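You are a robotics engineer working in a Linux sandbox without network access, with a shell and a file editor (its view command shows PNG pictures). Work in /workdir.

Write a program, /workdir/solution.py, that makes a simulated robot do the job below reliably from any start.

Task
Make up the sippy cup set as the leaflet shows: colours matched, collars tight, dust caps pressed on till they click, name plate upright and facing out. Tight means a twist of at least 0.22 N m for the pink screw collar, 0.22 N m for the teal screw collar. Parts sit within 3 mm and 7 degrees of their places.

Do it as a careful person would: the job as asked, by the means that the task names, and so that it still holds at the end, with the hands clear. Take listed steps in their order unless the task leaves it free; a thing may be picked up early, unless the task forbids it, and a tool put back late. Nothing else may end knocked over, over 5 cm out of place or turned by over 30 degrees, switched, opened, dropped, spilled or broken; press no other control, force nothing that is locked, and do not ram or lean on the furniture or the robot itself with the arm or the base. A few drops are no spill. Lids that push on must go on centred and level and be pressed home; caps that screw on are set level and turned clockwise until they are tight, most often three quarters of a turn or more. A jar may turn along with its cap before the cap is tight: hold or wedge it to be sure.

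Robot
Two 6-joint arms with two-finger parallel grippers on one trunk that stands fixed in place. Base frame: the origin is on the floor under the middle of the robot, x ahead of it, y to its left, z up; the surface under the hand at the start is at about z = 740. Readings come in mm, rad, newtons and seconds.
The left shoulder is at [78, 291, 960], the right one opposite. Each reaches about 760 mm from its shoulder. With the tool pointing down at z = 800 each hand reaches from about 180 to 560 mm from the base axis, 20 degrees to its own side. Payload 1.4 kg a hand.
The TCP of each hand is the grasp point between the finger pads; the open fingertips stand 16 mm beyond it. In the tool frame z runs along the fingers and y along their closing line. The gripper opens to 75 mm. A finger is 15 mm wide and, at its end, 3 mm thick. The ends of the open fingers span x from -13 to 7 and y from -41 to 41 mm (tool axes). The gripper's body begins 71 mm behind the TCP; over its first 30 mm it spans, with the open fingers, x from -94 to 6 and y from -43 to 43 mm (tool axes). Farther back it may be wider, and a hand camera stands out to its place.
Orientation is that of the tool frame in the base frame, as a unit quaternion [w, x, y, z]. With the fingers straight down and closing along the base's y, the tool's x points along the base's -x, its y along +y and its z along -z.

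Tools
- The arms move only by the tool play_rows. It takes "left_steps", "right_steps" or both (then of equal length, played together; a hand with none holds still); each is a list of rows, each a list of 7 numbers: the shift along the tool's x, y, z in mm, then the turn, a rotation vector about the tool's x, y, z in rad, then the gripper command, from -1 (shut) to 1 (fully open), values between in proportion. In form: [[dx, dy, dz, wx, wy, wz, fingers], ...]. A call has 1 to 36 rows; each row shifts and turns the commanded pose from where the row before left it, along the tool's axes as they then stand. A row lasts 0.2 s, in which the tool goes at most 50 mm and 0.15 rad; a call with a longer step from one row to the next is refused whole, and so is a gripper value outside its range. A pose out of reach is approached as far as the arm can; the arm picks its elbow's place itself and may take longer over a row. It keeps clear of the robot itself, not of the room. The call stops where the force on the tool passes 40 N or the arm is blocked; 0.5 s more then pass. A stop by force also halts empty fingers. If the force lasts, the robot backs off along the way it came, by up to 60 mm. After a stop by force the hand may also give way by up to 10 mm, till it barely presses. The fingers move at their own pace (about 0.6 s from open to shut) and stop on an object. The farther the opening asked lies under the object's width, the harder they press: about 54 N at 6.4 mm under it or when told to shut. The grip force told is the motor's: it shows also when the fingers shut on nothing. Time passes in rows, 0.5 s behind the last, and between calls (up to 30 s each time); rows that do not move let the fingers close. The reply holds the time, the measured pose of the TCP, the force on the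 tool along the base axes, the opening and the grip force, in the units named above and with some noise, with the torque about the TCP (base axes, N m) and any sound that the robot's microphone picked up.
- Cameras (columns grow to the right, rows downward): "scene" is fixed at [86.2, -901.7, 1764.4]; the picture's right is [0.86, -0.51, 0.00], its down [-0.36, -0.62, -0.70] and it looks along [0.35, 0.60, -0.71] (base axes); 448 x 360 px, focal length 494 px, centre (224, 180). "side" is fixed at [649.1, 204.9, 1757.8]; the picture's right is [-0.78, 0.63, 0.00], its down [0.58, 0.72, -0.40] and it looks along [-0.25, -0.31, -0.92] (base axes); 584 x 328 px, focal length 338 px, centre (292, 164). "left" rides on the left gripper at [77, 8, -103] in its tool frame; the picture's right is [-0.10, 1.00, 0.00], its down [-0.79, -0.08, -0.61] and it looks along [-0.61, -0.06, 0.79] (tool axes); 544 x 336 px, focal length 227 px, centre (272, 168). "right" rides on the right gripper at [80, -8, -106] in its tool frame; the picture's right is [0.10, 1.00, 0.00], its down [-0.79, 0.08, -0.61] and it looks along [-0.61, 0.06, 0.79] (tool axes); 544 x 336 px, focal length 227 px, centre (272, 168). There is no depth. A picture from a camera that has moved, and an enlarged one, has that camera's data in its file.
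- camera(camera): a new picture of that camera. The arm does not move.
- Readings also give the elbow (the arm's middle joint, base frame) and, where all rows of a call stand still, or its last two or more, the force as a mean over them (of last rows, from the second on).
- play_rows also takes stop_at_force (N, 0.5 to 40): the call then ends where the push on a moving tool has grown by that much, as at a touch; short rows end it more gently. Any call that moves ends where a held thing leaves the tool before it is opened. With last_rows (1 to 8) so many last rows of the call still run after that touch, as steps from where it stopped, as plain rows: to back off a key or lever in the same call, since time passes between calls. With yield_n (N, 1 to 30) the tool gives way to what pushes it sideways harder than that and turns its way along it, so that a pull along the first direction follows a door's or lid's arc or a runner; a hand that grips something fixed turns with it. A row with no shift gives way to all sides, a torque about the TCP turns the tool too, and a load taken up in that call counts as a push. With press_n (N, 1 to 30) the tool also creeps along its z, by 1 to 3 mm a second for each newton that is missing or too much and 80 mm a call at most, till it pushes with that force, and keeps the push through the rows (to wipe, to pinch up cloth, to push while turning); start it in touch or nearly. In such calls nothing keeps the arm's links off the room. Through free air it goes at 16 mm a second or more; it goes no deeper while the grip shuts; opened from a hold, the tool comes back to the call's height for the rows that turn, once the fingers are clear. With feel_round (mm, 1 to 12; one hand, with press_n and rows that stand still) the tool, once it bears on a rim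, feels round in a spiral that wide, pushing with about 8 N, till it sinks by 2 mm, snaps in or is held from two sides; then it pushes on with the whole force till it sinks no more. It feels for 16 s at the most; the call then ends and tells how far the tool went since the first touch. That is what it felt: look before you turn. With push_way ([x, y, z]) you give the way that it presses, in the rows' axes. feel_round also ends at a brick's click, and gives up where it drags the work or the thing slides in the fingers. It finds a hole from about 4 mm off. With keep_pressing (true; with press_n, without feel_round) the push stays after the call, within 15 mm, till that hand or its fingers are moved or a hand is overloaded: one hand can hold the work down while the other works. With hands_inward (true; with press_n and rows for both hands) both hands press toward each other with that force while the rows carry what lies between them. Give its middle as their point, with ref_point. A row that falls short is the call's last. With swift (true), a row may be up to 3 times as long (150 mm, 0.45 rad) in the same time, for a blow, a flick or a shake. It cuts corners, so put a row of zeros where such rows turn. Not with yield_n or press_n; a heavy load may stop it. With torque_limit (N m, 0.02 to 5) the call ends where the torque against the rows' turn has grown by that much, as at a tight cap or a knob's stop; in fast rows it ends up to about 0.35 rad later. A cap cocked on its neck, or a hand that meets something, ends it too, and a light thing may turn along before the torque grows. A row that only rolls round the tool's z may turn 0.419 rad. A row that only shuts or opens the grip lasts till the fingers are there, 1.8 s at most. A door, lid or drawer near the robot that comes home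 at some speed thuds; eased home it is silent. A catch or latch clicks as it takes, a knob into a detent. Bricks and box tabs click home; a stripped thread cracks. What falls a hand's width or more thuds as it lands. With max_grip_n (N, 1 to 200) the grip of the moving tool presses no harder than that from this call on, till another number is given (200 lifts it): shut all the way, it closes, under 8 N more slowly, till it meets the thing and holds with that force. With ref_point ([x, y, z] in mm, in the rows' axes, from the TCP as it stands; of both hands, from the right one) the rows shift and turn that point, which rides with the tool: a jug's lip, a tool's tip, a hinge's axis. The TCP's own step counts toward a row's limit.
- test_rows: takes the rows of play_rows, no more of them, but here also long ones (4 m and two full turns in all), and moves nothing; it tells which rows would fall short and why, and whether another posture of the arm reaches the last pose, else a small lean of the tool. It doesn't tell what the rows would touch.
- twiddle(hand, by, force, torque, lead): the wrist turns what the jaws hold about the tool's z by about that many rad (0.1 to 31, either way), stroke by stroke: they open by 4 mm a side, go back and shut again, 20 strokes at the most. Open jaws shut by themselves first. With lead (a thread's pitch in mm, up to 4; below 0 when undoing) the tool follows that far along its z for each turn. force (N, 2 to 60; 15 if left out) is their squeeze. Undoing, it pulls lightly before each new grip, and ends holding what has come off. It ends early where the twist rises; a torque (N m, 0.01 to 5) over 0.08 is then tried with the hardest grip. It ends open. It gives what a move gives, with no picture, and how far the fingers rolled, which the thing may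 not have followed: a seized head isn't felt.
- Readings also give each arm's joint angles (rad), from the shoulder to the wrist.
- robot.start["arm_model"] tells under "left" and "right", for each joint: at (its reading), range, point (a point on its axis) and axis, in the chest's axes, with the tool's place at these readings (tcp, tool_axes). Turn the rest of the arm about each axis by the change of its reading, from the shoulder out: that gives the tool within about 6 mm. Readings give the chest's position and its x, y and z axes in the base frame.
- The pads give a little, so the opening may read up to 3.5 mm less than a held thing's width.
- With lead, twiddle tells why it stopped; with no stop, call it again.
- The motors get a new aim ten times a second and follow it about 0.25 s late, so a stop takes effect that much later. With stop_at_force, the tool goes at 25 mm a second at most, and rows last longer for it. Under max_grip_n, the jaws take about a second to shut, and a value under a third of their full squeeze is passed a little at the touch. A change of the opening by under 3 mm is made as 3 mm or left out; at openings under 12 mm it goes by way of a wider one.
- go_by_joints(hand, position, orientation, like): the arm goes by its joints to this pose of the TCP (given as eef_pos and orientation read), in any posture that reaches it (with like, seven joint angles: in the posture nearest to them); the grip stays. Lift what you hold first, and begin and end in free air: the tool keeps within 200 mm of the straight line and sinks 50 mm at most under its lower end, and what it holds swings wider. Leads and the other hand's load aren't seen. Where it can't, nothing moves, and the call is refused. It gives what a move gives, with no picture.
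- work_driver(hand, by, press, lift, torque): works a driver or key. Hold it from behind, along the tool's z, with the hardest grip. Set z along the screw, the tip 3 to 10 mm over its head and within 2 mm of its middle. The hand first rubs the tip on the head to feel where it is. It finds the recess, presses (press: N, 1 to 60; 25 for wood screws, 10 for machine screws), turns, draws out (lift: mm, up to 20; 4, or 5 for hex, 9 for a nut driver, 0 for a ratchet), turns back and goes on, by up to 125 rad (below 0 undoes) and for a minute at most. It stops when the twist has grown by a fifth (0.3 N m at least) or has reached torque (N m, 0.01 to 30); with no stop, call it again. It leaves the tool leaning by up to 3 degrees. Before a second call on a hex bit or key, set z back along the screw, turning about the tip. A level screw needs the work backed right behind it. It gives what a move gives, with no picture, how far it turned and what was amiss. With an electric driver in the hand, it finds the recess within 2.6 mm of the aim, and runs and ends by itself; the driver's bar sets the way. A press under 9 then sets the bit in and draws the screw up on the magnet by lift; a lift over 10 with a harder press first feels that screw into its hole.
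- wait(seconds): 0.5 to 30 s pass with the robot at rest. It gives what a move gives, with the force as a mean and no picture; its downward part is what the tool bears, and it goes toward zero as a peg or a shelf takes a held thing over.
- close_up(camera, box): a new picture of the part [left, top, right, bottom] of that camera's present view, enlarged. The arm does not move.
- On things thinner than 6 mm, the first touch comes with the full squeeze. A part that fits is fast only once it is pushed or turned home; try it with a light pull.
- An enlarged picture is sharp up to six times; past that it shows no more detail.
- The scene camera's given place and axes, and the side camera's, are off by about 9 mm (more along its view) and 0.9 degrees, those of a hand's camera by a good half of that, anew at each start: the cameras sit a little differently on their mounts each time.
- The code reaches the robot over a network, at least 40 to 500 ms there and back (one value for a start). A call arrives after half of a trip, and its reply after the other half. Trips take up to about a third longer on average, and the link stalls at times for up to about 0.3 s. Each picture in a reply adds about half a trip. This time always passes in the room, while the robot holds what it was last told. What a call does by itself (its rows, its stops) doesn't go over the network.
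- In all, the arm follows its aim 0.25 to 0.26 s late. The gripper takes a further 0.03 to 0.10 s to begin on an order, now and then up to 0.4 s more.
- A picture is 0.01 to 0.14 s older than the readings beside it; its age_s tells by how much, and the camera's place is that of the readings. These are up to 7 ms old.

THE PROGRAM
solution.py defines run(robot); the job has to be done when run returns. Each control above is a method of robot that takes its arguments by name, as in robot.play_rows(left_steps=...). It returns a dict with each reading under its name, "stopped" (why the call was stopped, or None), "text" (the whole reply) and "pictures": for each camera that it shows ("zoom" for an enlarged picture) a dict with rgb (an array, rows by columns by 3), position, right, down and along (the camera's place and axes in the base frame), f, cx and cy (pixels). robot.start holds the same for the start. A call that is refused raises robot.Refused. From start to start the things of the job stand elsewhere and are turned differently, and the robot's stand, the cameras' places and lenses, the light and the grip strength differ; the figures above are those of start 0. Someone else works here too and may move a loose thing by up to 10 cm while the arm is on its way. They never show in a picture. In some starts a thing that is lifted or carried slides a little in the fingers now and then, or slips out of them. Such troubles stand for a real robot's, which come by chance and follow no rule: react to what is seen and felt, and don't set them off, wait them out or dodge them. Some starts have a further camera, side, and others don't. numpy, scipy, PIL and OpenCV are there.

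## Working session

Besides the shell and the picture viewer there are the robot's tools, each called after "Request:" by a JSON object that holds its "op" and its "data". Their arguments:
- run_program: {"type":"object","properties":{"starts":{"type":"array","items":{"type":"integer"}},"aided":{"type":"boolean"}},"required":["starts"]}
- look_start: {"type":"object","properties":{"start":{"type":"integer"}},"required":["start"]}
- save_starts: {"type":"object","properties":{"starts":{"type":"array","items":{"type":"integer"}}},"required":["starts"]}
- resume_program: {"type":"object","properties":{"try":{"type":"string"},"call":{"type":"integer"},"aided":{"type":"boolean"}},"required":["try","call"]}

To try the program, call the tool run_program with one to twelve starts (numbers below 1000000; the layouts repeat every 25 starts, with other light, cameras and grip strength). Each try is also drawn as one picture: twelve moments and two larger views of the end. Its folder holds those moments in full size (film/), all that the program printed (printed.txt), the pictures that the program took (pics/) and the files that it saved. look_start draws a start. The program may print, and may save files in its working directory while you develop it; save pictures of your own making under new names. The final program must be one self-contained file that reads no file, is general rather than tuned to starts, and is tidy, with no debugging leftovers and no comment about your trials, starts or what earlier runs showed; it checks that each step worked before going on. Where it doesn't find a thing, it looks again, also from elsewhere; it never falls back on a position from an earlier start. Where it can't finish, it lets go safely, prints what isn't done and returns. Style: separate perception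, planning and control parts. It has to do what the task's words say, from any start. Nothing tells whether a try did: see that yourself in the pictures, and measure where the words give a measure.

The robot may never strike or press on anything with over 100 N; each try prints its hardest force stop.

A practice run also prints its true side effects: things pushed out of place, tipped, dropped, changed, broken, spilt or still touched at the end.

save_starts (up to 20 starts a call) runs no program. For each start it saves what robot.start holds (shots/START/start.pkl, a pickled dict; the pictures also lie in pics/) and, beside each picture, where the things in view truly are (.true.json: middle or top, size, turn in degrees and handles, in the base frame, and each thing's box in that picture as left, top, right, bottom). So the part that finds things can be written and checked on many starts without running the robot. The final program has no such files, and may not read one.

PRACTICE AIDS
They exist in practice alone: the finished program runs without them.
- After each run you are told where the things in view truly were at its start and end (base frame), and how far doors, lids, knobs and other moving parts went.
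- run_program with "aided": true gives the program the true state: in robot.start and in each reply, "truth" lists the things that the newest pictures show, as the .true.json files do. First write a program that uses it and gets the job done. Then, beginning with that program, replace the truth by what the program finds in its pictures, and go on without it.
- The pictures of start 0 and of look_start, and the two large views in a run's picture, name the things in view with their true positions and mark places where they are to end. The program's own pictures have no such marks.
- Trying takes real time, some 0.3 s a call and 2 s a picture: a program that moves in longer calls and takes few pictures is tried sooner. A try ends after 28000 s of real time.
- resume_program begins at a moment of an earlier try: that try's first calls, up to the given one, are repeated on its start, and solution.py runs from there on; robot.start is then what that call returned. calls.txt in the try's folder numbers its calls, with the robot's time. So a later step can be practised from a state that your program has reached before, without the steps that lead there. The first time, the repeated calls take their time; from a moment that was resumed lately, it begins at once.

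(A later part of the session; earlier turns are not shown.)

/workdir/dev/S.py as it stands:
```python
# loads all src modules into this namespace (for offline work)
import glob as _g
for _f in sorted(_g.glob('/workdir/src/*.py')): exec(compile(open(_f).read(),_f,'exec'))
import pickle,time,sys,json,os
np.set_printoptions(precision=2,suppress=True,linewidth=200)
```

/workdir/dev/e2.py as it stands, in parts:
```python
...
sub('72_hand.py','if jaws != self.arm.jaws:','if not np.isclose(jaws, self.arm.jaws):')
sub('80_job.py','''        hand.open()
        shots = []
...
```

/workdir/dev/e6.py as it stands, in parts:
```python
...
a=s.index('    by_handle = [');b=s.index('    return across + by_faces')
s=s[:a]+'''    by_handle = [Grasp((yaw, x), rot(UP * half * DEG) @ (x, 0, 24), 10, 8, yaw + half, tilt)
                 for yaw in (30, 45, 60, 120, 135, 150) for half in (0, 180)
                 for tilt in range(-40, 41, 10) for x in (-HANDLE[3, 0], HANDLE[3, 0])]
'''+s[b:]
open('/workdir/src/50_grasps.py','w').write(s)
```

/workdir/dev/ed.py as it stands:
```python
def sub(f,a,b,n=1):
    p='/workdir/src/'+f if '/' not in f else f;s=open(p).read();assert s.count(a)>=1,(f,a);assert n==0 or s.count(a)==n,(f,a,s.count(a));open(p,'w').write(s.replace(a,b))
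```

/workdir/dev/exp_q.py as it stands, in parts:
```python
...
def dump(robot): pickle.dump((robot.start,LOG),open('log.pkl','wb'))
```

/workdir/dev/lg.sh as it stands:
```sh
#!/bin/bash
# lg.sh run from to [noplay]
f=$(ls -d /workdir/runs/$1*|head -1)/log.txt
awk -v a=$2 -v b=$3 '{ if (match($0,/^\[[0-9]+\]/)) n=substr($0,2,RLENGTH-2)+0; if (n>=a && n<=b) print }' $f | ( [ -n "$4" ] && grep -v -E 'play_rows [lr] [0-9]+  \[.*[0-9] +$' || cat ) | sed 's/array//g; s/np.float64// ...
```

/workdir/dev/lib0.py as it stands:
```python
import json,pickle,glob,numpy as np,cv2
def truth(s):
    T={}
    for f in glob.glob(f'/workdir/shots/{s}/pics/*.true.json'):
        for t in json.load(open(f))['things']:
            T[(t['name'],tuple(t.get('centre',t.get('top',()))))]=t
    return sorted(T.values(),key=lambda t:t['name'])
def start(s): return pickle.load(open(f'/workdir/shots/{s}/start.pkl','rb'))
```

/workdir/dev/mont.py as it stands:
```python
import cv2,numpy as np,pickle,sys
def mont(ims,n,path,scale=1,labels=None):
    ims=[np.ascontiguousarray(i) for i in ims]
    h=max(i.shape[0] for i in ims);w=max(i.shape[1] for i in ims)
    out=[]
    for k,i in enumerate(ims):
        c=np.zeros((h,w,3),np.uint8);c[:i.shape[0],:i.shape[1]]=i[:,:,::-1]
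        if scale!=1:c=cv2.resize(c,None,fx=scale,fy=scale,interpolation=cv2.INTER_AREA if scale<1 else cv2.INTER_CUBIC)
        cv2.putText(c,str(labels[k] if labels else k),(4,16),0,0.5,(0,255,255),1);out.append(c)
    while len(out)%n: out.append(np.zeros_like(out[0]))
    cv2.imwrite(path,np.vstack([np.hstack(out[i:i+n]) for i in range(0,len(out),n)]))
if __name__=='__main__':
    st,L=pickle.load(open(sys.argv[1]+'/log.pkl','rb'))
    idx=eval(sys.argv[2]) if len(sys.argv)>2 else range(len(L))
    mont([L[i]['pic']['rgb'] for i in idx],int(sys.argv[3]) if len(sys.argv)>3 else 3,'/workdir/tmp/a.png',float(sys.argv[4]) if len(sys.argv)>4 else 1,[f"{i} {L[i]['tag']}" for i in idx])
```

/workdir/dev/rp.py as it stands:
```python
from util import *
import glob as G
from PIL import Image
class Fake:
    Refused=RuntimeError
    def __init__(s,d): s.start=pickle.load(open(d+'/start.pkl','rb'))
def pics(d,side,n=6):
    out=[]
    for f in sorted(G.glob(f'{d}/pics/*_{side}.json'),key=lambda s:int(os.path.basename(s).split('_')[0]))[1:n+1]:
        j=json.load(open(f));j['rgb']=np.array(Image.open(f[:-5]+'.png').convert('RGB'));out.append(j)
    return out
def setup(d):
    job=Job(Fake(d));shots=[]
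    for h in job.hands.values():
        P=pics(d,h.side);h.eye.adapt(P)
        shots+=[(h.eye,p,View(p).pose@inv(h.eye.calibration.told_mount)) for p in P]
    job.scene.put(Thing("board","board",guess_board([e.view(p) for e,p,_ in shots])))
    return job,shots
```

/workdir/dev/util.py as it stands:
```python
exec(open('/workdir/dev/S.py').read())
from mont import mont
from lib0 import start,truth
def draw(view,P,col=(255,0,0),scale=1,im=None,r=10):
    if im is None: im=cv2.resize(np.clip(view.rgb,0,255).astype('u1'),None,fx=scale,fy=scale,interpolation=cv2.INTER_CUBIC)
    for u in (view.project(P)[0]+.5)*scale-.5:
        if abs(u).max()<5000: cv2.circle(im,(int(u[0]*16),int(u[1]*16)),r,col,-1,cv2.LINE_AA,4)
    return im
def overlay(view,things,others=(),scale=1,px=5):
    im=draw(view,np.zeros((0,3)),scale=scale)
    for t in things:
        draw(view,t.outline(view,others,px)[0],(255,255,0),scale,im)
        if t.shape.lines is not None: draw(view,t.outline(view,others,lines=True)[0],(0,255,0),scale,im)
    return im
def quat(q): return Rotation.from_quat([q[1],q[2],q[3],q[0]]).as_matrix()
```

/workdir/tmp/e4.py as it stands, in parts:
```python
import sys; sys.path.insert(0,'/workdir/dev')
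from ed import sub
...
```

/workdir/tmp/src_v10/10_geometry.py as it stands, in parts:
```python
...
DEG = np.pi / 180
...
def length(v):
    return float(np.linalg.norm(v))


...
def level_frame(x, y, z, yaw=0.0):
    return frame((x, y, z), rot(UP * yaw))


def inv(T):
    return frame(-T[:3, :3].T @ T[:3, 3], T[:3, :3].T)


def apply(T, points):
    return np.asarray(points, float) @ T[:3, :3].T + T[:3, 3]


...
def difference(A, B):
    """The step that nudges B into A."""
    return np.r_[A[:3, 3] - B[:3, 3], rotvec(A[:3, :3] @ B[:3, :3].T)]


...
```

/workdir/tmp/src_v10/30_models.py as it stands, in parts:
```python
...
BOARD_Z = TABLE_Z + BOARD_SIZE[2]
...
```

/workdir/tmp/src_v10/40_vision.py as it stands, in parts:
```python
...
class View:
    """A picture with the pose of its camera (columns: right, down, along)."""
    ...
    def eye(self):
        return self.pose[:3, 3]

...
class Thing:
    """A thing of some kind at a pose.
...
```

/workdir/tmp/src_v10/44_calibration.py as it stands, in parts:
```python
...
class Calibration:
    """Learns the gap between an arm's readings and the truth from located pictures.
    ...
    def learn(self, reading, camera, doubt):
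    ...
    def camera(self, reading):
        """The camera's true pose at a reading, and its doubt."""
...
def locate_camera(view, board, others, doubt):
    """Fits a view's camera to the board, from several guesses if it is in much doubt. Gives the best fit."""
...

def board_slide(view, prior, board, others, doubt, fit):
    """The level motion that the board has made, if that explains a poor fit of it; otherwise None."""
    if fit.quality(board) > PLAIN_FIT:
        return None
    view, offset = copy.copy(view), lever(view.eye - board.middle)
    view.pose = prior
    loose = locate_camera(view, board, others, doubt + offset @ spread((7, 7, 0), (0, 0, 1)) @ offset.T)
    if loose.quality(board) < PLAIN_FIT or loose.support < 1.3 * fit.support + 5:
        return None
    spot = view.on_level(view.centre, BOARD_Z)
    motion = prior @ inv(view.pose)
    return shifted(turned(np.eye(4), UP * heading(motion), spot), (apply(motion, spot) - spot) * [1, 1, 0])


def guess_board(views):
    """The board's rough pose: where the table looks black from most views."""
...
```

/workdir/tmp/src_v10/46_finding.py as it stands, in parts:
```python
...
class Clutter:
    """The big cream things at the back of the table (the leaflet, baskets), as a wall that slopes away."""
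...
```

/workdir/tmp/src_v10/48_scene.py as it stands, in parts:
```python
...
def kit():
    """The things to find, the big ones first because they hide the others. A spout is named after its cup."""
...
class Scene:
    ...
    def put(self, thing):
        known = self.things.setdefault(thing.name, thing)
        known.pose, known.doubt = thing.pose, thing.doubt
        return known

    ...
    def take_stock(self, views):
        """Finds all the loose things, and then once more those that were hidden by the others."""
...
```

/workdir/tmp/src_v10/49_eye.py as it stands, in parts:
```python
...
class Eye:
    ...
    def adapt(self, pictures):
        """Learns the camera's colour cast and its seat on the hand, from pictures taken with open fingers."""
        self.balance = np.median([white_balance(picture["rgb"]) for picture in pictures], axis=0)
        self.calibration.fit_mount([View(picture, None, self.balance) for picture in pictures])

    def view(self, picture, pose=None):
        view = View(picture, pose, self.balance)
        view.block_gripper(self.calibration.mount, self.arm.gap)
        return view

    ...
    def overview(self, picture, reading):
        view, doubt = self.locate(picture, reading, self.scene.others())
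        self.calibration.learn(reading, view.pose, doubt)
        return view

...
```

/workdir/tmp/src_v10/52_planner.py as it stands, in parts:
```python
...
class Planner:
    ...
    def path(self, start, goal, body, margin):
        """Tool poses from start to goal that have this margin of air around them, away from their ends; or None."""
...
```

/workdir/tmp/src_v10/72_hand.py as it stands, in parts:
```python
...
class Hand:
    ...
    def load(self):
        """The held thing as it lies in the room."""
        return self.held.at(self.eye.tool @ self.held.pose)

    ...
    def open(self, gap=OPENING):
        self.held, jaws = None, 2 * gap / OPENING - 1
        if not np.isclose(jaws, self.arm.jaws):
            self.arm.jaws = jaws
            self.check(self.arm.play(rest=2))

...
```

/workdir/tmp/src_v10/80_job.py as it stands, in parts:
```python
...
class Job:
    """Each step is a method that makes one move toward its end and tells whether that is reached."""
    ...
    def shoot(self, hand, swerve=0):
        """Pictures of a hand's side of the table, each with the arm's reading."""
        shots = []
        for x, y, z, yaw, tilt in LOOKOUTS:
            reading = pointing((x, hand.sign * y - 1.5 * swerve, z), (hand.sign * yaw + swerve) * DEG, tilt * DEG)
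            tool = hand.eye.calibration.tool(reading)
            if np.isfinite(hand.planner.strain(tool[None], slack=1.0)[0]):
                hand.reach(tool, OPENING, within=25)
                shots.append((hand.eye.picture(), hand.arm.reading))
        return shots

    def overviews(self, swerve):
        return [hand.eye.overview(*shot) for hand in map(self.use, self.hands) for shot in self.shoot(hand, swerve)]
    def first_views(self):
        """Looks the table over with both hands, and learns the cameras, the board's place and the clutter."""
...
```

```bash
cd /workdir && ls -la tmp/gt?.pkl && cat > dev/t_v8.py <<'E'
from rp import *
GT={**pickle.load(open('/workdir/tmp/gt0.pkl','rb')),**pickle.load(open('/workdir/tmp/gt1.pkl','rb'))}
runs=sorted({d for d,s in GT});out={}
def chain(e,own,B,order,sweeps):
    """results after each sweep"""
    S={};res=[];V=[e.view(p) for _,p,r in own]
    for sweep in range(sweeps):
        tot=0
        for k in order:
            c=Calibration(e.arm.linkage,e.calibration.told_mount);c.mount=e.calibration.mount;c.fit_offsets=lambda:None
            for j,(pose,doubt) in S.items():
                if j!=k: c.learn(own[j][2],pose,doubt)
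            v=V[k];v.pose,doubt=c.camera(own[k][2]);fit=locate_camera(v,B,[B],doubt);S[k]=v.pose,fit.doubt();tot+=fit.support-fit.strain
        res.append((tot,[S[k][0] for k in range(6)]))
    return res
for d in runs[int(sys.argv[1])::2]:
    job,shots=setup(d);B=job.scene.things['board']
    for side in('left','right'):
        own=[s for s in shots if s[0].arm.side==side];e=own[0][0];t0=time.time()
        out[d,side]=[chain(e,own,B,o,3) for o in ([0,1,2,3,4,5],[2,0,1,4,3,5],[1,0,2,5,3,4],[4,2,0,1,3,5])]
    print(d,time.time()-t0,flush=True)
pickle.dump(out,open('/workdir/tmp/ch%s.pkl'%sys.argv[1],'wb'))
E
cat > dev/t_v9.py <<'E'
from util import *
GT={**pickle.load(open('/workdir/tmp/gt0.pkl','rb')),**pickle.load(open('/workdir/tmp/gt1.pkl','rb'))}
C={**pickle.load(open('/workdir/tmp/ch0.pkl','rb')),**pickle.load(open('/workdir/tmp/ch1.pkl','rb'))}
def err(poses,gt): return np.array([length(difference(a,b)[:3]) for a,b in zip(poses,gt)])
def rep(name,f):
    E=np.array([err(f(C[k])[1],GT[k]) for k in GT]);m=E[:,[0,2,3,4]].max(1)
    print(name.ljust(24),'mean',E.mean(0).round(1),'max0234: >5:',(m>5).sum(),'>8:',(m>8).sum(),'>15:',(m>15).sum(),'top',np.sort(m)[-4:].round());return m
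for s in range(3):
    for o in range(4): rep('order%d sweep%d'%(o,s),lambda r:r[o][s])
    rep('best3 sweep%d'%s,lambda r:max([x[s] for x in r[:3]],key=lambda a:a[0]))
    m=rep('best4 sweep%d'%s,lambda r:max([x[s] for x in r],key=lambda a:a[0]))
    rep('pick0 then sweep%d'%s,lambda r:max(r,key=lambda a:a[0][0])[s])
print([(k[0][-8:],k[1][0],round(x)) for k,x in zip(GT,m) if x>5])
E
(dev/py t_v8.py 0 > tmp/o0.txt 2>&1 & dev/py t_v8.py 1 > tmp/o1.txt 2>&1; wait); tail -2 tmp/o0.txt; dev/py t_v9.py
```

```text
-rw-r--r-- 1 agent agent 63161 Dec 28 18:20 tmp/gt0.pkl
-rw-r--r-- 1 agent agent 61191 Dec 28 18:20 tmp/gt1.pkl
/workdir/runs/037_start209 4.87923526763916
/workdir/runs/037_start263 4.881139755249023
order0 sweep0            mean [4.6 3.9 2.1 3.5 2.6 4.2] max0234: >5: 31 >8: 22 >15: 10 top [27. 33. 36. 47.]
order1 sweep0            mean [2.3 3.2 4.2 3.1 3.1 3.8] max0234: >5: 28 >8: 23 >15: 9 top [24. 26. 29. 44.]
order2 sweep0            mean [2.5 6.1 1.6 3.2 2.4 4.6] max0234: >5: 19 >8: 6 >15: 3 top [12. 16. 33. 34.]
order3 sweep0            mean [4.6 5.8 5.1 6.1 9.  7.1] max0234: >5: 58 >8: 45 >15: 29 top [42. 43. 51. 51.]
best3 sweep0             mean [1.6 2.7 1.3 2.4 1.8 3.2] max0234: >5: 6 >8: 1 >15: 0 top [ 6.  6.  7. 11.]
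best4 sweep0             mean [1.4 2.5 1.2 2.3 2.  3.1] max0234: >5: 6 >8: 1 >15: 0 top [ 6.  6.  7. 12.]
pick0 then sweep0        mean [1.4 2.5 1.2 2.3 2.  3.1] max0234: >5: 6 >8: 1 >15: 0 top [ 6.  6.  7. 12.]
order0 sweep1            mean [2.1 3.2 1.8 3.  2.4 3.8] max0234: >5: 9 >8: 5 >15: 3 top [15. 17. 29. 42.]
order1 sweep1            mean [2.  3.  2.4 3.  2.7 3.7] max0234: >5: 16 >8: 9 >15: 4 top [19. 20. 21. 44.]
order2 sweep1            mean [1.7 3.  1.6 2.9 2.3 3.7] max0234: >5: 11 >8: 3 >15: 2 top [ 7.  8. 32. 34.]
order3 sweep1            mean [4.1 5.5 4.4 5.3 5.6 6.5] max0234: >5: 27 >8: 22 >15: 15 top [42. 44. 46. 51.]
best3 sweep1             mean [1.2 2.4 1.1 2.3 1.8 3.2] max0234: >5: 3 >8: 0 >15: 0 top [5. 5. 5. 6.]
best4 sweep1             mean [1.2 2.4 1.1 2.3 1.8 3.1] max0234: >5: 4 >8: 0 >15: 0 top [5. 5. 5. 6.]
pick0 then sweep1        mean [1.1 2.4 1.1 2.3 1.8 3.1] max0234: >5: 3 >8: 0 >15: 0 top [5. 5. 5. 6.]
order0 sweep2            mean [1.8 3.  1.7 2.8 2.3 3.6] max0234: >5: 7 >8: 5 >15: 2 top [11. 13. 29. 41.]
order1 sweep2            mean [1.9 3.  2.1 2.9 2.6 3.7] max0234: >5: 9 >8: 4 >15: 4 top [19. 20. 25. 44.]
order2 sweep2            mean [1.6 2.7 1.6 2.8 2.3 3.6] max0234: >5: 11 >8: 3 >15: 2 top [ 7.  8. 32. 33.]
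order3 sweep2            mean [3.8 5.3 4.  5.1 5.  6.2] max0234: >5: 21 >8: 16 >15: 13 top [42. 45. 48. 51.]
best3 sweep2             mean [1.1 2.4 1.1 2.2 1.8 3.1] max0234: >5: 2 >8: 0 >15: 0 top [5. 5. 5. 6.]
best4 sweep2             mean [1.1 2.4 1.1 2.2 1.8 3.1] max0234: >5: 2 >8: 0 >15: 0 top [5. 5. 5. 6.]
pick0 then sweep2        mean [1.1 2.4 1.1 2.2 1.8 3.1] max0234: >5: 2 >8: 0 >15: 0 top [5. 5. 5. 6.]
[('start179', 'r', 5), ('start154', 'r', 6)]
```

```bash
cd /workdir && cat > tmp/e1.py <<'E'
import sys;sys.path.insert(0,'/workdir/dev')
from ed import sub
sub('44_calibration.py','''def board_slide(view,''','''def lock_on(calibration, views, readings, board):
    """Locates an arm's first views and learns from them.

    A single view can fit the board wrongly and mislead the rest. So several take turns at being the
    first, each view is located again from what the others tell, and the best outcome is kept.
    """
    def located(first):
        found, scores = {}, {}
        for k in 2 * sorted(range(len(views)), key=lambda k: k != first):
            trial = Calibration(calibration.linkage, calibration.told_mount)
            for other in found.keys() - {k}:
                trial.learn(readings[other], *found[other])
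            views[k].pose, doubt = trial.camera(readings[k])
            fit = locate_camera(views[k], board, [], doubt)
            found[k], scores[k] = (views[k].pose, fit.doubt()), fit.support - fit.strain
        return sum(scores.values()), found

    for k, (pose, doubt) in max(map(located, range(3)), key=lambda outcome: outcome[0])[1].items():
        views[k].pose = pose
        calibration.learn(readings[k], pose, doubt)


def board_slide(view,''')
sub('80_job.py','''        shots = []
        for hand in map(self.use, self.hands):
            own = self.shoot(hand)
            hand.eye.adapt([picture for picture, _ in own])
            shots += [(hand.eye, picture, reading) for picture, reading in own]
        self.scene.put(Thing("board", "board", guess_board([eye.view(picture) for eye, picture, _ in shots])))
        views = [eye.overview(picture, reading) for eye, picture, reading in shots]
        self.scene.clutter = Clutter(views)
        return views
''','''        series = []
        for hand in map(self.use, self.hands):
            pictures, readings = zip(*self.shoot(hand))
            hand.eye.adapt(pictures)
            series.append((hand.eye.calibration, [hand.eye.view(picture) for picture in pictures], readings))
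        views = [view for _, own, _ in series for view in own]
        board = self.scene.put(Thing("board", "board", guess_board(views)))
        for calibration, own, readings in series:
            lock_on(calibration, own, readings, board)
        self.scene.clutter = Clutter(views)
        return views
''')
E
python3 tmp/e1.py && cat > dev/t_v10.py <<'E'
from rp import *
NAMES={'stand':'bamboo gift stand','plate':'name plate','cup':'%s sippy cup','ring':'%s handle ring','collar':'%s screw collar','cap':'%s dust cap','spout':'drinking spout','block':'wooden block'}
def truths(n):
    T={}
    for f in G.glob('/workdir/shots/%d/pics/*.true.json'%(n%25)):
        j=json.load(open(f));j=j['things'] if isinstance(j,dict) else j
        for t in j: T[(t['name'],round(t['centre'][1]/5))]=t
    return list(T.values())
GT={**pickle.load(open('/workdir/tmp/gt0.pkl','rb')),**pickle.load(open('/workdir/tmp/gt1.pkl','rb'))}
for d in sorted({d for d,s in GT})[int(sys.argv[1])::2]:
    job=Job(Fake(d));job.use=lambda s:job.hands[s];n=int(d.split('start')[-1])
    job.shoot=lambda h:[(p,View(p).pose@inv(h.eye.calibration.told_mount)) for p in pics(d,h.side)]
    t0=time.time();V=job.first_views();t1=time.time();sc=job.scene;sc.take_stock(V);T=truths(n)
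    E=[length(difference(v.pose,g)[:3]) for v,g in zip(V,GT[d,'left']+GT[d,'right'])]
    b=[t for t in T if t['name']=='black kit board'];k='board' if b else 'stand';b=(b or [t for t in T if 'gift stand' in t['name']])[0];W=level_frame(*b['centre'][:2],BOARD_Z,b['yaw']*DEG)@inv(sc.things[k].pose);o=''
    for k in kit():
        t=sc.things.get(k.name);nm=NAMES[k.kind];nm=nm%k.name.split()[0] if '%' in nm else nm
        if t is None: o+=' | %s MISSING'%k.name;continue
        e=min([length(apply(W,t.middle)-x['centre']) for x in T if x['name']==nm],default=-1)
        if e>6: o+=' | %s e%.0f'%(k.name,e)
    print(n,'T%.0f+%.0f'%(t1-t0,time.time()-t1),'cam %.0f'%max(E),o,flush=True)
E
(dev/py t_v10.py 0 > tmp/o0.txt 2>&1 & dev/py t_v10.py 1 > tmp/o1.txt 2>&1; wait); sort -n tmp/o0.txt tmp/o1.txt
```

```text
Still running in the background as job /tmp/bash_jobs.1000/aee96d5a9c7e (pid 13936).
```

```bash
cd /workdir; sort -n tmp/o0.txt tmp/o1.txt; pgrep -fa t_v10
```

```text
127 T8+31 cam 8 
128 T9+30 cam 7 
129 T9+32 cam 6  | block 2 e150
130 T10+32 cam 5 
131 T8+31 cam 9 
132 T9+30 cam 5 
133 T10+30 cam 4 
134 T9+31 cam 6 
135 T8+29 cam 3 
136 T8+27 cam 3 
137 T9+34 cam 4 
138 T7+28 cam 2 
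139 T9+32 cam 6 
140 T7+30 cam 3 
141 T8+32 cam 4 
142 T8+29 cam 3 
143 T8+31 cam 4 
144 T8+32 cam 7 
145 T8+29 cam 5 
146 T9+30 cam 6 
147 T8+28 cam 2 
148 T8+28 cam 3 
149 T9+28 cam 9 
150 T8+34 cam 3 
151 T8+28 cam 3 
152 T8+34 cam 9 
153 T9+34 cam 10 
154 T9+36 cam 6  | block 2 e150
155 T10+38 cam 12 
156 T9+39 cam 9 
157 T9+33 cam 5 
158 T9+32 cam 3 
159 T9+36 cam 7 
160 T9+34 cam 3 
161 T10+34 cam 3 
163 T9+36 cam 4 
164 T10+35 cam 4 
175 T9+33 cam 5 
176 T9+32 cam 4 
178 T10+34 cam 6 
179 T8+35 cam 7  | block 2 e150
180 T7+34 cam 8 
181 T9+34 cam 9 
183 T9+31 cam 3 
184 T10+35 cam 8 
188 T10+32 cam 3 
189 T10+33 cam 4 
190 T9+34 cam 4 
197 T10+32 cam 3 
200 T10+35 cam 5 
201 T9+36 cam 3 
202 T9+36 cam 11 
203 T10+36 cam 6 
204 T9+38 cam 12  | block 2 e150
205 T10+38 cam 8 
206 T9+36 cam 9 
207 T9+33 cam 5 
208 T9+34 cam 2 
209 T9+36 cam 6 
213 T8+33 cam 4 
222 T10+36 cam 3 
238 T10+32 cam 3 
263 T10+37 cam 6 
```

```bash
cd /workdir; W=200 dev/lg.sh 037_start201 965 1030 | cut -c1-200 | head -90
```

```text
[965] look r dtool [0.1 -0.7 0.2] | pink ring 0.4 [0.3 -1.3 0.7 -0.5 -0.1 -1.6] [549.6 -199.2 849.1] | stand 0.44 [1 0.6 0.7]
[965] DONE square_ring pink clock 1304.9
[965] STEP plate 
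[965] > approach 'right' 'plate' 0 180 20 0 0 [413  -333.3 749 ] 1
[966] r 2 [535.2 -221.9 900 ] F [4.4 -0.4 0.8] M [0.0 0.08 -0.01] gap 23.9 0.1 
[966] > travel 'right' [411.6 -353.8 843.4]
[967] r 10 [414.3 -351.7 836.8] F [5.6 -1.3 -1 ] M [0.0 -0.01 0.01] gap 23.9 0.1 
[968] r 2 [413.9 -355.8 840.9] F [0 0.5 -2.5] M [0.04 -0.01 -0.05] gap 23.9 0.2 
[970] look r dtool [0.8 1.2 -0.1] | plate 0.51 [-0.8 0.2 0 0.1 1.8 -0.1] [412.2 -333.1 749 ]
[971] r 4 [415.5 -345.4 811.5] F [-4.9 0.4 1 ] M [0.06 -0.07 0.0] gap 23.9 0.1 
[972] r 2 [414.9 -343.8 808.5] F [-3 -0.5 0 ] M [-0.01 -0.01 0.06] gap 23.9 0.1 
[974] look r dtool [-0.1 -1.4 0.6] | plate 0.57 [0.3 0.1 0 0 -0.2 0.1] [412.5 -333 749.1]
[975] r 3 [414 -336.9 794.1] F [-4.3 -0.1 0.7] M [-0.06 0.01 0.04] gap 23.9 0.0 
[976] r 2 [415.6 -336.6 794.3] F [-3.3 0.2 0.8] M [-0.06 0.03 0.06] gap 23.9 0.1 
[977] r 3 {'max_grip_n': 48} [416.3 -336.7 793.7] F [-2.4 0.2 1 ] M [-0.04 -0.05 0.01] gap 1.9 51.1 
[978] r 3 [415.9 -335.8 816.3] F [1 -0.4 -3.4] M [-0.04 -0.03 0.0] gap 1.9 51.0 
[980] look r dtool [-0.2 -0.2 -0.3] | held 0.45 [1.4 -0.8 0.3 1.4 -0.1 -0.1]
[980] > set_down 'stand' [500.7 -265.8 761.9]
[980] > travel 'right' [501.3 -268.5 833.4]
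[981] r 8 [502.1 -266.2 834.6] F [-4.2 0 0.5] M [-0.04 0.01 0.02] gap 1.9 51.1 
[982] r 2 [500.8 -265.4 831.7] F [2.7 0.3 0.5] M [-0.04 0.03 0.03] gap 1.9 50.5 
[982] > line_up 24 1.5
[984] look r dtool [0.3 0.4 0.3] | stand 0.63 [-0.6 0.8 -0 -0 -0 -0.4] [540.1 -265.8 749.7] | held 0.43 [0.8 -0.4 0.3 0.4 -0 0.2]
[985] r 2 [500.5 -263.5 831.9] F [-4 0.2 0.6] M [-0.07 -0.04 0.0] gap 1.9 51.4 
[987] look r dtool [0.2 -0.6 -0.3] | stand 0.63 [-0 -0.8 -0 0 -0 -0 ] [540.1 -266.6 749.6] | held 0.44 [0.5 -0.2 0.1 0.3 -0 -0.1]
[987] > lower 17.5  'miss' [-0.9 0.1 -5.8 0  0.4 -0.1]
[988] r 3 [499.3 -263 829.7] F [-0.5 -0.1 0.4] M [-0.05 -0.01 0.01] gap 1.9 51.1 
[989] r 3 [499.4 -262.9 826.9] F [-2.9 -1.1 0.9] M [-0.04 -0.01 0.0] gap 1.9 51.2 
[989] > line_up 17.5 1.2
[991] look r dtool [0 -0 0.6] | stand 0.64 [0.1 0.9 -0 -0 -0 0 ] [540.2 -265.6 749.6] | held 0.39 [0.9 -1.3 0.4 1.7 -0.1 -0.6]
[992] r 2 [501 -263.5 831.3] F [-0.1 -0.2 0.9] M [-0.05 -0.01 -0.06] gap 1.9 51.2 
[993] r 2 [500.6 -262.7 830.7] F [-6.3 0.5 0 ] M [-0.09 -0.02 -0.03] gap 1.9 51.0 
[994] r 2 [500.4 -263.8 830.9] F [-3.4 0.3 -0.7] M [-0.02 -0.02 -0.02] gap 1.9 50.9 
[996] look r dtool [0.6 1.5 -0.1] | stand 0.69 [0.1 -0.3 -0 -0 -0 -0 ] [540.3 -265.9 749.6] | held 0.38 [0.2 -0.1 0.2 -0.1 -0 0.5]
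[997] r 2 [499.8 -264.8 830.8] F [5.1 0.8 -0.3] M [-0.05 0.01 0.0] gap 1.9 50.8 
[998] r 2 [499.4 -264.9 830.3] F [3.2 -0.5 0.5] M [0.0 0.01 -0.01] gap 1.9 50.7 
[999] r 2 [499.3 -264.8 830.6] F [4.4 -0.3 -0.9] M [0.01 -0.03 -0.03] gap 1.9 50.8 
[1000] r 2 [498.8 -264.9 830.4] F [5.6 -0.2 -0.4] M [0.0 0.02 -0.03] gap 1.9 50.9 
[1001] r 2 [498.9 -266 830.2] F [6.5 0.4 -1.2] M [0.01 -0.03 -0.05] gap 1.9 50.7 
[1002] r 2 [498.6 -266.2 830.7] F [5.2 -0.6 -0.7] M [-0.01 0.01 0.0] gap 1.9 50.8 
[1003] r 2 [500.5 -266.2 832.6] F [-6.5 -0.2 -0.4] M [0.01 -0.04 -0.01] gap 1.9 51.0 
[1005] look r dtool [0.3 -0.2 0 ] | stand 0.69 [-0 -0 -0 -0 -0 0.] [540.3 -265.9 749.6] | held 0.37 [-0.1 0.5 -0.1 -0.8 0.1 1.1]
[1006] r 2 [497.3 -266.5 830.1] F [6.6 -0.5 -0.7] M [0.01 0.05 -0.05] gap 1.9 51.2 
[1007] r 2 [497.2 -266.1 831 ] F [6.5 -0.9 -0.3] M [-0.02 0.02 -0.01] gap 1.9 51.3 
[1008] r 2 [497.2 -266.1 831 ] F [5.7 0.3 -0.9] M [-0.01 0.05 0.01] gap 1.9 51.2 
[1009] r 2 [498 -265.3 831.5] F [-0.7 -0.2 -2 ] M [-0.01 0.05 0.0] gap 1.9 50.6 
[1011] look r dtool [-0.8 -0.6 -0.5] | stand 0.57 [-0.1 0.2 -0 -0 -0 0.1] [540.1 -265.8 749.6] | held 0.54 [-6.4 3.1 4.2 -4.5 -12.8 -0 ]
[1012] r 3 [500.3 -259.2 834.7] F [6.8 0.2 -0.6] M [0.0 0.0 0.01] gap 1.9 50.9 
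[1013] r 2 [500.5 -260.2 834.7] F [-0.6 0.2 -1.4] M [0.03 0.0 -0.02] gap 1.9 51.0 
[1014] r 2 [500.4 -260.1 834.8] F [3.4 0.6 -0.5] M [0.03 0.01 -0.01] gap 1.9 50.8 
[1015] r 2 [500.4 -260.1 834.8] F [4.2 -0.2 -1.4] M [0.01 -0.02 0.02] gap 1.9 50.9 
[1016] r 2 [498.9 -260.5 834.5] F [6 0.1 -1.2] M [0.06 0.03 0.06] gap 1.9 50.7 
[1016] > peck 
[1017] r 15 [499.2 -261.5 826.7] F [-0.5 -0.8 0.9] M [0.04 0.08 -0.01] gap 1.9 50.9 
[1019] look r dtool [0.2 1.8 0.7] | stand 0.58 [-0.2 -0.3 -0 0 -0 -0.2] [540 -266.1 749.6] | held 0.49 [1.1 -0.2 -0.1 -0.1 0.1 0.2]
[1020] r 6 [499.1 -270.5 825.8] F [-0.6 0.9 0.1] M [0.01 0.01 -0.05] gap 1.9 50.8 
[1021] r 4 [499.5 -265.8 821.6] F [-7.1 -1 0.1] M [-0.04 -0.03 -0.02] gap 1.9 51.2 
[1021] > lower 6.0 7 'miss' [-0.4 3.9 -4.4 -0.9 0.2 0.1]
[1022] r 3 [499.7 -261.9 822.2] F [-5.2 -0.9 0.1] M [0.06 -0.04 0.04] gap 1.9 50.3 
[1023] r 3 [498.6 -260.5 818.1] F [1.3 0 2.1] M [0.08 -0.02 0.09] gap 1.9 51.3 
[1025] look r dtool [-0 -1.1 -0.5] | stand 0.58 [-0 0.3 -0 -0 0 0 ] [539.9 -265.8 749.6] | held 0.35 [17.2 -1 -18.5 0.8 35.8 -1.4]
[1025] sits plate False [-0.2 -22.3 16.5 -35.6 -0.7 0.2]
[1026] r 2 [498.5 -260.1 819.7] F [6.3 -0.1 -1.9] M [0.06 0.03 0.03] gap 1.9 50.7 
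[1026] > line_up 17.5 1.2
[1028] look r dtool [-0 -0.1 -0.3] | stand 0.55 [0 0.1 -0 -0 0 -0 ] [540 -265.7 749.6] | held 0.43 [-15.2 0.1 13.6 1.4 -23 0.1]
[1028] ! line_up the plate has swung round in the fingers
[1028] ! set_down the plate has swung round in the fingers
[1028] MISHAP the plate has swung round in the fingers
[1028] > withdraw -
[1029] r 3 [498.4 -259.3 841 ] F [0.3 -0.6 -1.8] M [0.02 -0.01 0.04] gap 1.9 50.5 
[1029] > set_down 'board' [413  -333.1 749 ]
[1029] > travel 'right' [412.9 -336.7 820.2]
[1030] r 7 [413.1 -338.3 819.8] F [4.9 -0.4 -0.3] M [-0.04 0.08 -0.04] gap 1.9 50.9 
```

```bash
cd /workdir && sed -n 60,241p src/72_hand.py; cat src/50_grasps.py
```

```text
    def rise(self, height):
        self.glide(shifted(self.eye.tool, UP * height), within=2.5)

    def travel(self, tool, within=2.0):
        """Goes to a pose through free air."""
        body = gripper_skin(round(self.arm.gap))
        body = np.vstack([body, self.held.skin[::3]]) if self.held else body
        for margin, pace in ((25, 40.0), (12, 20.0), (4, 10.0)):
            path = self.planner.path(self.eye.tool, tool, body, margin)
            if path is not None:
                self.eye.fix, self.parked = np.eye(4), False
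                self.follow(path, pace)
                return self.glide(tool, within)
        raise self.failure(tool, f"the {self.side} arm has no free way")

    def park(self):
        if not self.parked:
            self.travel(self.eye.calibration.tool(pointing((230, self.sign * 430, 1000), self.sign * 0.5, 0)), 15)
            self.parked = True

    def open(self, gap=OPENING):
        self.held, jaws = None, 2 * gap / OPENING - 1
        if not np.isclose(jaws, self.arm.jaws):
            self.arm.jaws = jaws
            self.check(self.arm.play(rest=2))

    def reach(self, tool, gap, within):
        """Goes to a pose with empty fingers. They open no wider until they are there."""
        self.open(min(gap, (self.arm.jaws + 1) / 2 * OPENING))
        self.travel(tool, within)
        self.open(gap)

    def inspect(self, thing, viewpoint, steps=()):
        self.reach(viewpoint, OPENING, within=6)
        self.look(thing, steps)

    # ---- taking

    def approach(self, thing, grasp):
        """Brings the fingers to a thing, making sure on the way of where it lies."""
        planned, self.handling = thing.pose @ grasp.tool, HANDLING[thing.kind]
        self.reach(backed(planned, self.handling.stand_off), grasp.opening, within=3)
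        for distance in (14, 0):
            self.look(thing, () if thing.name in self.scene.riders or thing.kind == "plate" else PUSHED)
            if self.scene.stale:
                raise Mishap("something has been moved")
            miss = difference(thing.pose @ grasp.tool, planned)
            if length(miss[:3]) > 10 or length(miss[3:]) > 12 * DEG:
                raise Mishap(f"the {thing.name} lies differently")
            self.grasp = grasp
            self.glide(backed(thing.pose @ grasp.tool, distance), within=1.5 if distance else 1.0)

    def grip(self, thing, grasp, force):
        self.approach(thing, grasp)
        self.arm.jaws = -1.0
        self.check(self.arm.play(rest=3, max_grip_n=force))
        self.grip_gap = self.arm.gap
        if not max(grasp.width - 5, 1) < self.grip_gap < grasp.width + 5:
            raise self.failure(self.eye.tool, f"the fingers missed the {thing.name}")

    def withdraw(self):
        """Opens the fingers and backs them away from what they were at."""
        grasp, self.grasp = self.grasp, None
        if grasp:
            self.open(grasp.opening)
            self.glide(backed(self.eye.tool, self.handling.stand_off), within=3)

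    def take(self, thing, grasp):
        """Grips a thing and lifts it."""
        self.grip(thing, grasp, HANDLING[thing.kind].squeeze)
        held = inv(self.eye.tool) @ thing.pose
        held = shifted(held, [0, -apply(held @ grasp.tool, PAD_MIDDLE)[1], 0])
        swing = 0.7 if thing.kind == "plate" else 4
        self.held, self.source = thing.at(held, spread((1.5, 0.7, 1.5), (2.5, swing, 1.5))), thing.pose
        self.scene.remove(thing)
        self.rise(self.handling.lift)
        self.look()

    # ---- setting down

    def best_hold(self, pose, spin=True):
        """The cost of setting the held thing down at a pose, and which of its like ways round is best for that."""
        kind = self.held.kind
        yaws = np.arange(0, 360, 360 if not spin or kind == "plate" else 5 if kind in ROUND else 180) * DEG
        holds = [self.grasp.as_held(self.held.pose @ level_frame(0, 0, 0, yaw)) for yaw in yaws]
        thing = self.held.at(shifted(pose, UP * self.handling.drop))
        cost, hold = self.planner.best(thing, holds, self.handling.lift - self.handling.drop, slack=1.0)
        return cost, inv(hold.tool)

    def over(self, anchor, seat, height):
        """The tool pose that has the held thing at a height over a seat."""
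        return shifted(anchor.pose @ seat, UP * height) @ inv(self.held.pose)

    def look_at_seat(self, anchor, seat):
        steps = () if anchor.name in self.scene.riders else PUSHED
        self.look(None if anchor.kind == "board" else anchor, steps, (anchor.pose @ seat)[:3, 3])

    def line_up(self, anchor, seat, height, within):
        """Brings the held thing to a height over its seat, by sight."""
        for _ in range(4):
            self.look_at_seat(anchor, seat)
            miss = difference(shifted(anchor.pose @ seat, UP * height), self.load.pose)
            askew = length(miss[3:5] if self.held.kind in ROUND else miss[3:])
            if length(miss[:2]) < within and abs(miss[2]) < 2 and askew < 1.5 * DEG:
                return
            if askew > 10 * DEG and np.isinf(self.best_hold(anchor.pose @ seat, spin=False)[0]):
                raise Mishap(f"the {self.held.name} has swung round in the fingers")
            self.glide(self.over(anchor, seat, height), within=0.8 * within)

    def lower(self, anchor, seat, height, firmness=15.0):
        """Lowers the held thing over its seat in short steps, and wiggles it if it lags, until it is borne up."""
        wanted, sag = self.eye.reading_for(self.over(anchor, seat, height)), self.arm.sag
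        fall, free = self.arm.reading[2, 3] - wanted[2, 3], self.arm.force[2]
        offsets = [UP * above for above in np.linspace(fall, 0, int(abs(fall) / 3.2) + 2)[1:]]
        for i, offset in enumerate(offsets + list(1.5 * compass(8)[::3])):
            if offset[:2].any() and self.arm.reading[2, 3] < wanted[2, 3] + 1.2:
                return
            self.check(self.arm.go([shifted(wanted, offset)], pace=2.5))
            free = free if i else max(free, self.arm.force[2])
            if self.arm.force[2] > free + firmness:
                break
        self.arm.sag = sag

    def drop_in(self, anchor, seat, drop, firmness):
        self.line_up(anchor, seat, self.handling.entry, 2.0 if anchor.kind == "board" else 0.8)
        self.lower(anchor, seat, drop, firmness)

    def peck(self, anchor, seat, stops, corner):
        """Dips the plate's corner at its slot, each time by the same way less the last miss. Tells if it went in."""
        readings = [self.eye.reading_for(self.over(anchor, *stop)) for stop in stops]
        for _ in range(6):
            with self.arm.touching():
                self.check(self.arm.go(readings, pace=3.0))
            self.look_at_seat(anchor, seat)
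            _, aside, height = apply(inv(anchor.pose @ seat) @ self.load.pose, corner)
            if height + 2 * abs(aside) < SLOT_DEPTH - 2:
                return True
            mend = -np.sign(aside) * max(0.8 * abs(aside), 0.6) * (anchor.pose @ seat)[:3, 1]
            readings = [shifted(reading, mend) for reading in readings]
        return False

    def slot_in(self, anchor, seat, drop, firmness):
        """Puts one lower corner of the plate into its slot, slides it to the slot's end and lowers the other one."""
        end = np.sign(apply(inv(self.held.pose), CAMERA_AT)[0])
        corner = [end * PLATE_SIZE[0] / 2, 0, 0]

        def cocked(degrees, inside):
            return seat @ shifted(turned(np.eye(4), [0, end * degrees * DEG, 0], corner), [-end * inside, 0, 0])

        self.line_up(anchor, cocked(7, 4), self.handling.entry, 1.2)
        stops = (cocked(7, 4), 24), (cocked(7, 10), 24), (cocked(7, 4), 20), (cocked(7, 4), 7)
        if self.peck(anchor, seat, stops, corner):
            for degrees in (7, 1):
                with self.arm.touching():
                    self.follow([self.over(anchor, cocked(degrees, -5), 8)], 2.5)
            self.lower(anchor, cocked(0, -2), drop, firmness)

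    def set_down(self, anchor, seat):
        """Carries the held thing to a seat and lets go of it there. Gives the thing as it then lies."""
        cost, self.held.pose = self.best_hold(anchor.pose @ seat)
        if np.isinf(cost):
            raise Mishap(f"the {self.held.name} cannot be set down as it is held")
        self.travel(self.over(anchor, seat, self.handling.lift))
        self.line_up(anchor, seat, self.handling.lift, 1.5)
        self.lower(anchor, seat, self.handling.entry)
        drop = RING_SLIDE if (self.held.kind, anchor.kind) == ("ring", "cup") else self.handling.drop
        for firmness in (7, 10, 13):
            (self.slot_in if self.held.kind == "plate" else self.drop_in)(anchor, seat, drop, firmness)
            self.look_at_seat(anchor, seat)
            height = (self.load.pose - anchor.pose @ seat)[2, 3]
            if sits(self.load, shifted(anchor.pose @ seat, UP * np.clip(height, 0, drop))):
                thing = self.held.at(anchor.pose @ seat, spread(1.5, 3))
                thing = self.scene.put(seated(thing, thing.pose) if thing.kind == "plate" else thing)
                self.withdraw()
                return thing
            self.rise(max(self.handling.entry - height, 4))
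        raise self.failure(self.eye.tool, f"the {self.held.name} will not go home")

    def abandon(self):
        """Lowers the held thing until it meets something, and lets go."""
        self.arm.play([shifted(self.arm.aim, UP * (TABLE_Z - self.load.skin[:, 2].min()))], 5.0, stop_at_force=8)
        self.withdraw()
# ======================================================================
# Planning: the ways to handle each kind of thing.
# ======================================================================

# How hard a kind is gripped (N) and from how far it is approached; how high it is lifted to come clear of its seat,
# how high over the seat it is lined up for the last time, and how high it is let go.
Handling = collections.namedtuple("Handling", "squeeze stand_off lift entry drop")
HANDLING = {
    "cup": Handling(25, 90, 25, 17, 0.5),
    "ring": Handling(18, 50, 32, 27, 4.0),
    "spout": Handling(10, 55, 20, 9, 0.7),
    "collar": Handling(25, 50, 38, 11, 0.3),
    "cap": Handling(12, 60, 32, 9, 1.3),
    "plate": Handling(48, 50, 24, 17.5, 6.0),
}
# A ring that is round a cup's neck slides home, so it is let go before the fingers meet the cup's shoulder.
RING_SLIDE = 9.0


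class Grasp:
    """A tool pose in a thing's frame, with the thing's width there and a cost.

    The pads meet the thing at a point that lies depth beyond the TCP. Grasps of one family differ only
    by a symmetry of the thing, so that it can be taken with one and set down with another.
    """

    def __init__(self, family, point, depth, width, yaw, tilt, skew=0, roll=0, cost=0.0):
        twist = frame(R=rot([skew * DEG, 0, 0]) @ rot(UP * roll * DEG))
        self.tool = pointing(point, yaw * DEG, tilt * DEG) @ twist @ frame((0, 0, -depth))
        self.family, self.width, self.square = (family, tilt, skew, roll), width, not skew and not roll
        self.cost = cost + (skew / 11) ** 2 + (max(abs(tilt - 15) - 10, 0) / 22) ** 2
        self.opening = min(width + 20, OPENING) if width else 0.0

    def as_held(self, held):
        """This grasp for a thing that truly sits at held in the hand."""
        other = copy.copy(self)
        other.tool, other.cost = inv(held), 0.0
        return other


def contact(toe, depth, tilt):
    """Where the pads meet a thing's axis when the fingertips reach down to the height toe."""
    return UP * (toe + (16 - depth) * abs(np.cos(tilt * DEG)) + 7 * abs(np.sin(tilt * DEG)))


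def round_grasps(toe, depth, width, tilts=range(-35, 92, 7), skews=(0, -10, 10, -20, 20)):
    return [Grasp(toe, contact(toe, depth, tilt), depth, width, yaw, tilt, skew)
            for yaw in range(0, 360, 15) for tilt in tilts for skew in skews]


def overturned(grasps, height):
    """The same grasps for a thing of this height that stands on its head."""
    for grasp in grasps:
        grasp.tool, grasp.family = frame(UP * height, rot([np.pi, 0, 0])) @ grasp.tool, (*grasp.family, "overturned")
    return grasps


def ring_grasps():
    """Across the rim, clear of the handles; by the rim's faces if it lies on its side; by a handle if upside down."""
    across = [Grasp(yaw % 180, contact(-3, 11, tilt), 11, 58, yaw, tilt, skew,
                    cost=(max(abs(yaw % 180 - 90) - 40, 0) / 20) ** 2 + max(tilt - 42, 0) / 5)
              for yaw in (*range(34, 147, 8), *range(214, 327, 8))
              for tilt in range(-49, 57, 7) for skew in (0, -12, 12)]
    by_faces = [Grasp(yaw % 180, rot(UP * yaw * DEG) @ (-26, 0, 4), 10, 8, yaw, tilt, roll=roll)
                for yaw in (*range(45, 136, 15), *range(225, 316, 15)) for tilt in (80, 90) for roll in (-90, 90)]
    by_handle = [Grasp((yaw, x), rot(UP * half * DEG) @ (x, 0, 24), 10, 8, yaw + half, tilt)
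                 for yaw in (30, 45, 60, 120, 135, 150) for half in (0, 180)
                 for tilt in range(-40, 41, 10) for x in (-HANDLE[3, 0], HANDLE[3, 0])]
    return across + by_faces + overturned(by_handle, 8)


def plate_grasps():
    """By its faces, near its upper edge."""
    return [Grasp((x, yaw), (x, 0, 38), 10, PLATE_SIZE[1], yaw, tilt, cost=(x / 20) ** 2)
            for x in range(-32, 33, 8) for yaw in (0, 180) for tilt in range(-10, 51, 5)]


GRASPS = {
    "cup": (round_grasps(52, 0, 58, range(-70, 77, 7), (0, -10, 10))
            + round_grasps(9, 5, 58, range(90, 141, 7), (0, -10, 10))),
    "ring": ring_grasps(),
    "spout": round_grasps(11.6, 10, 23),
    "collar": round_grasps(2.5, 11, 56) + overturned(round_grasps(5, 11, 56, range(-49, 57, 7), [0]), 21),
    "cap": round_grasps(3, 8, 48) + overturned(round_grasps(10, 8, 48, range(-49, 57, 7), [0]), CAP_HEIGHT),
    "plate": plate_grasps(),
}
# Shut fingers, with the lowest corner of their tips just over the top of a cap. The wrist yields when they slant.
POKES = [Grasp(None, contact(CAP_HEIGHT + 4, 16, tilt) + rot(UP * yaw * DEG) @ (5, 0, 0), 16, 0, yaw, tilt,
               cost=(tilt / 20) ** 2)
         for yaw in range(0, 360, 15) for tilt in range(7, 50, 7)]
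```

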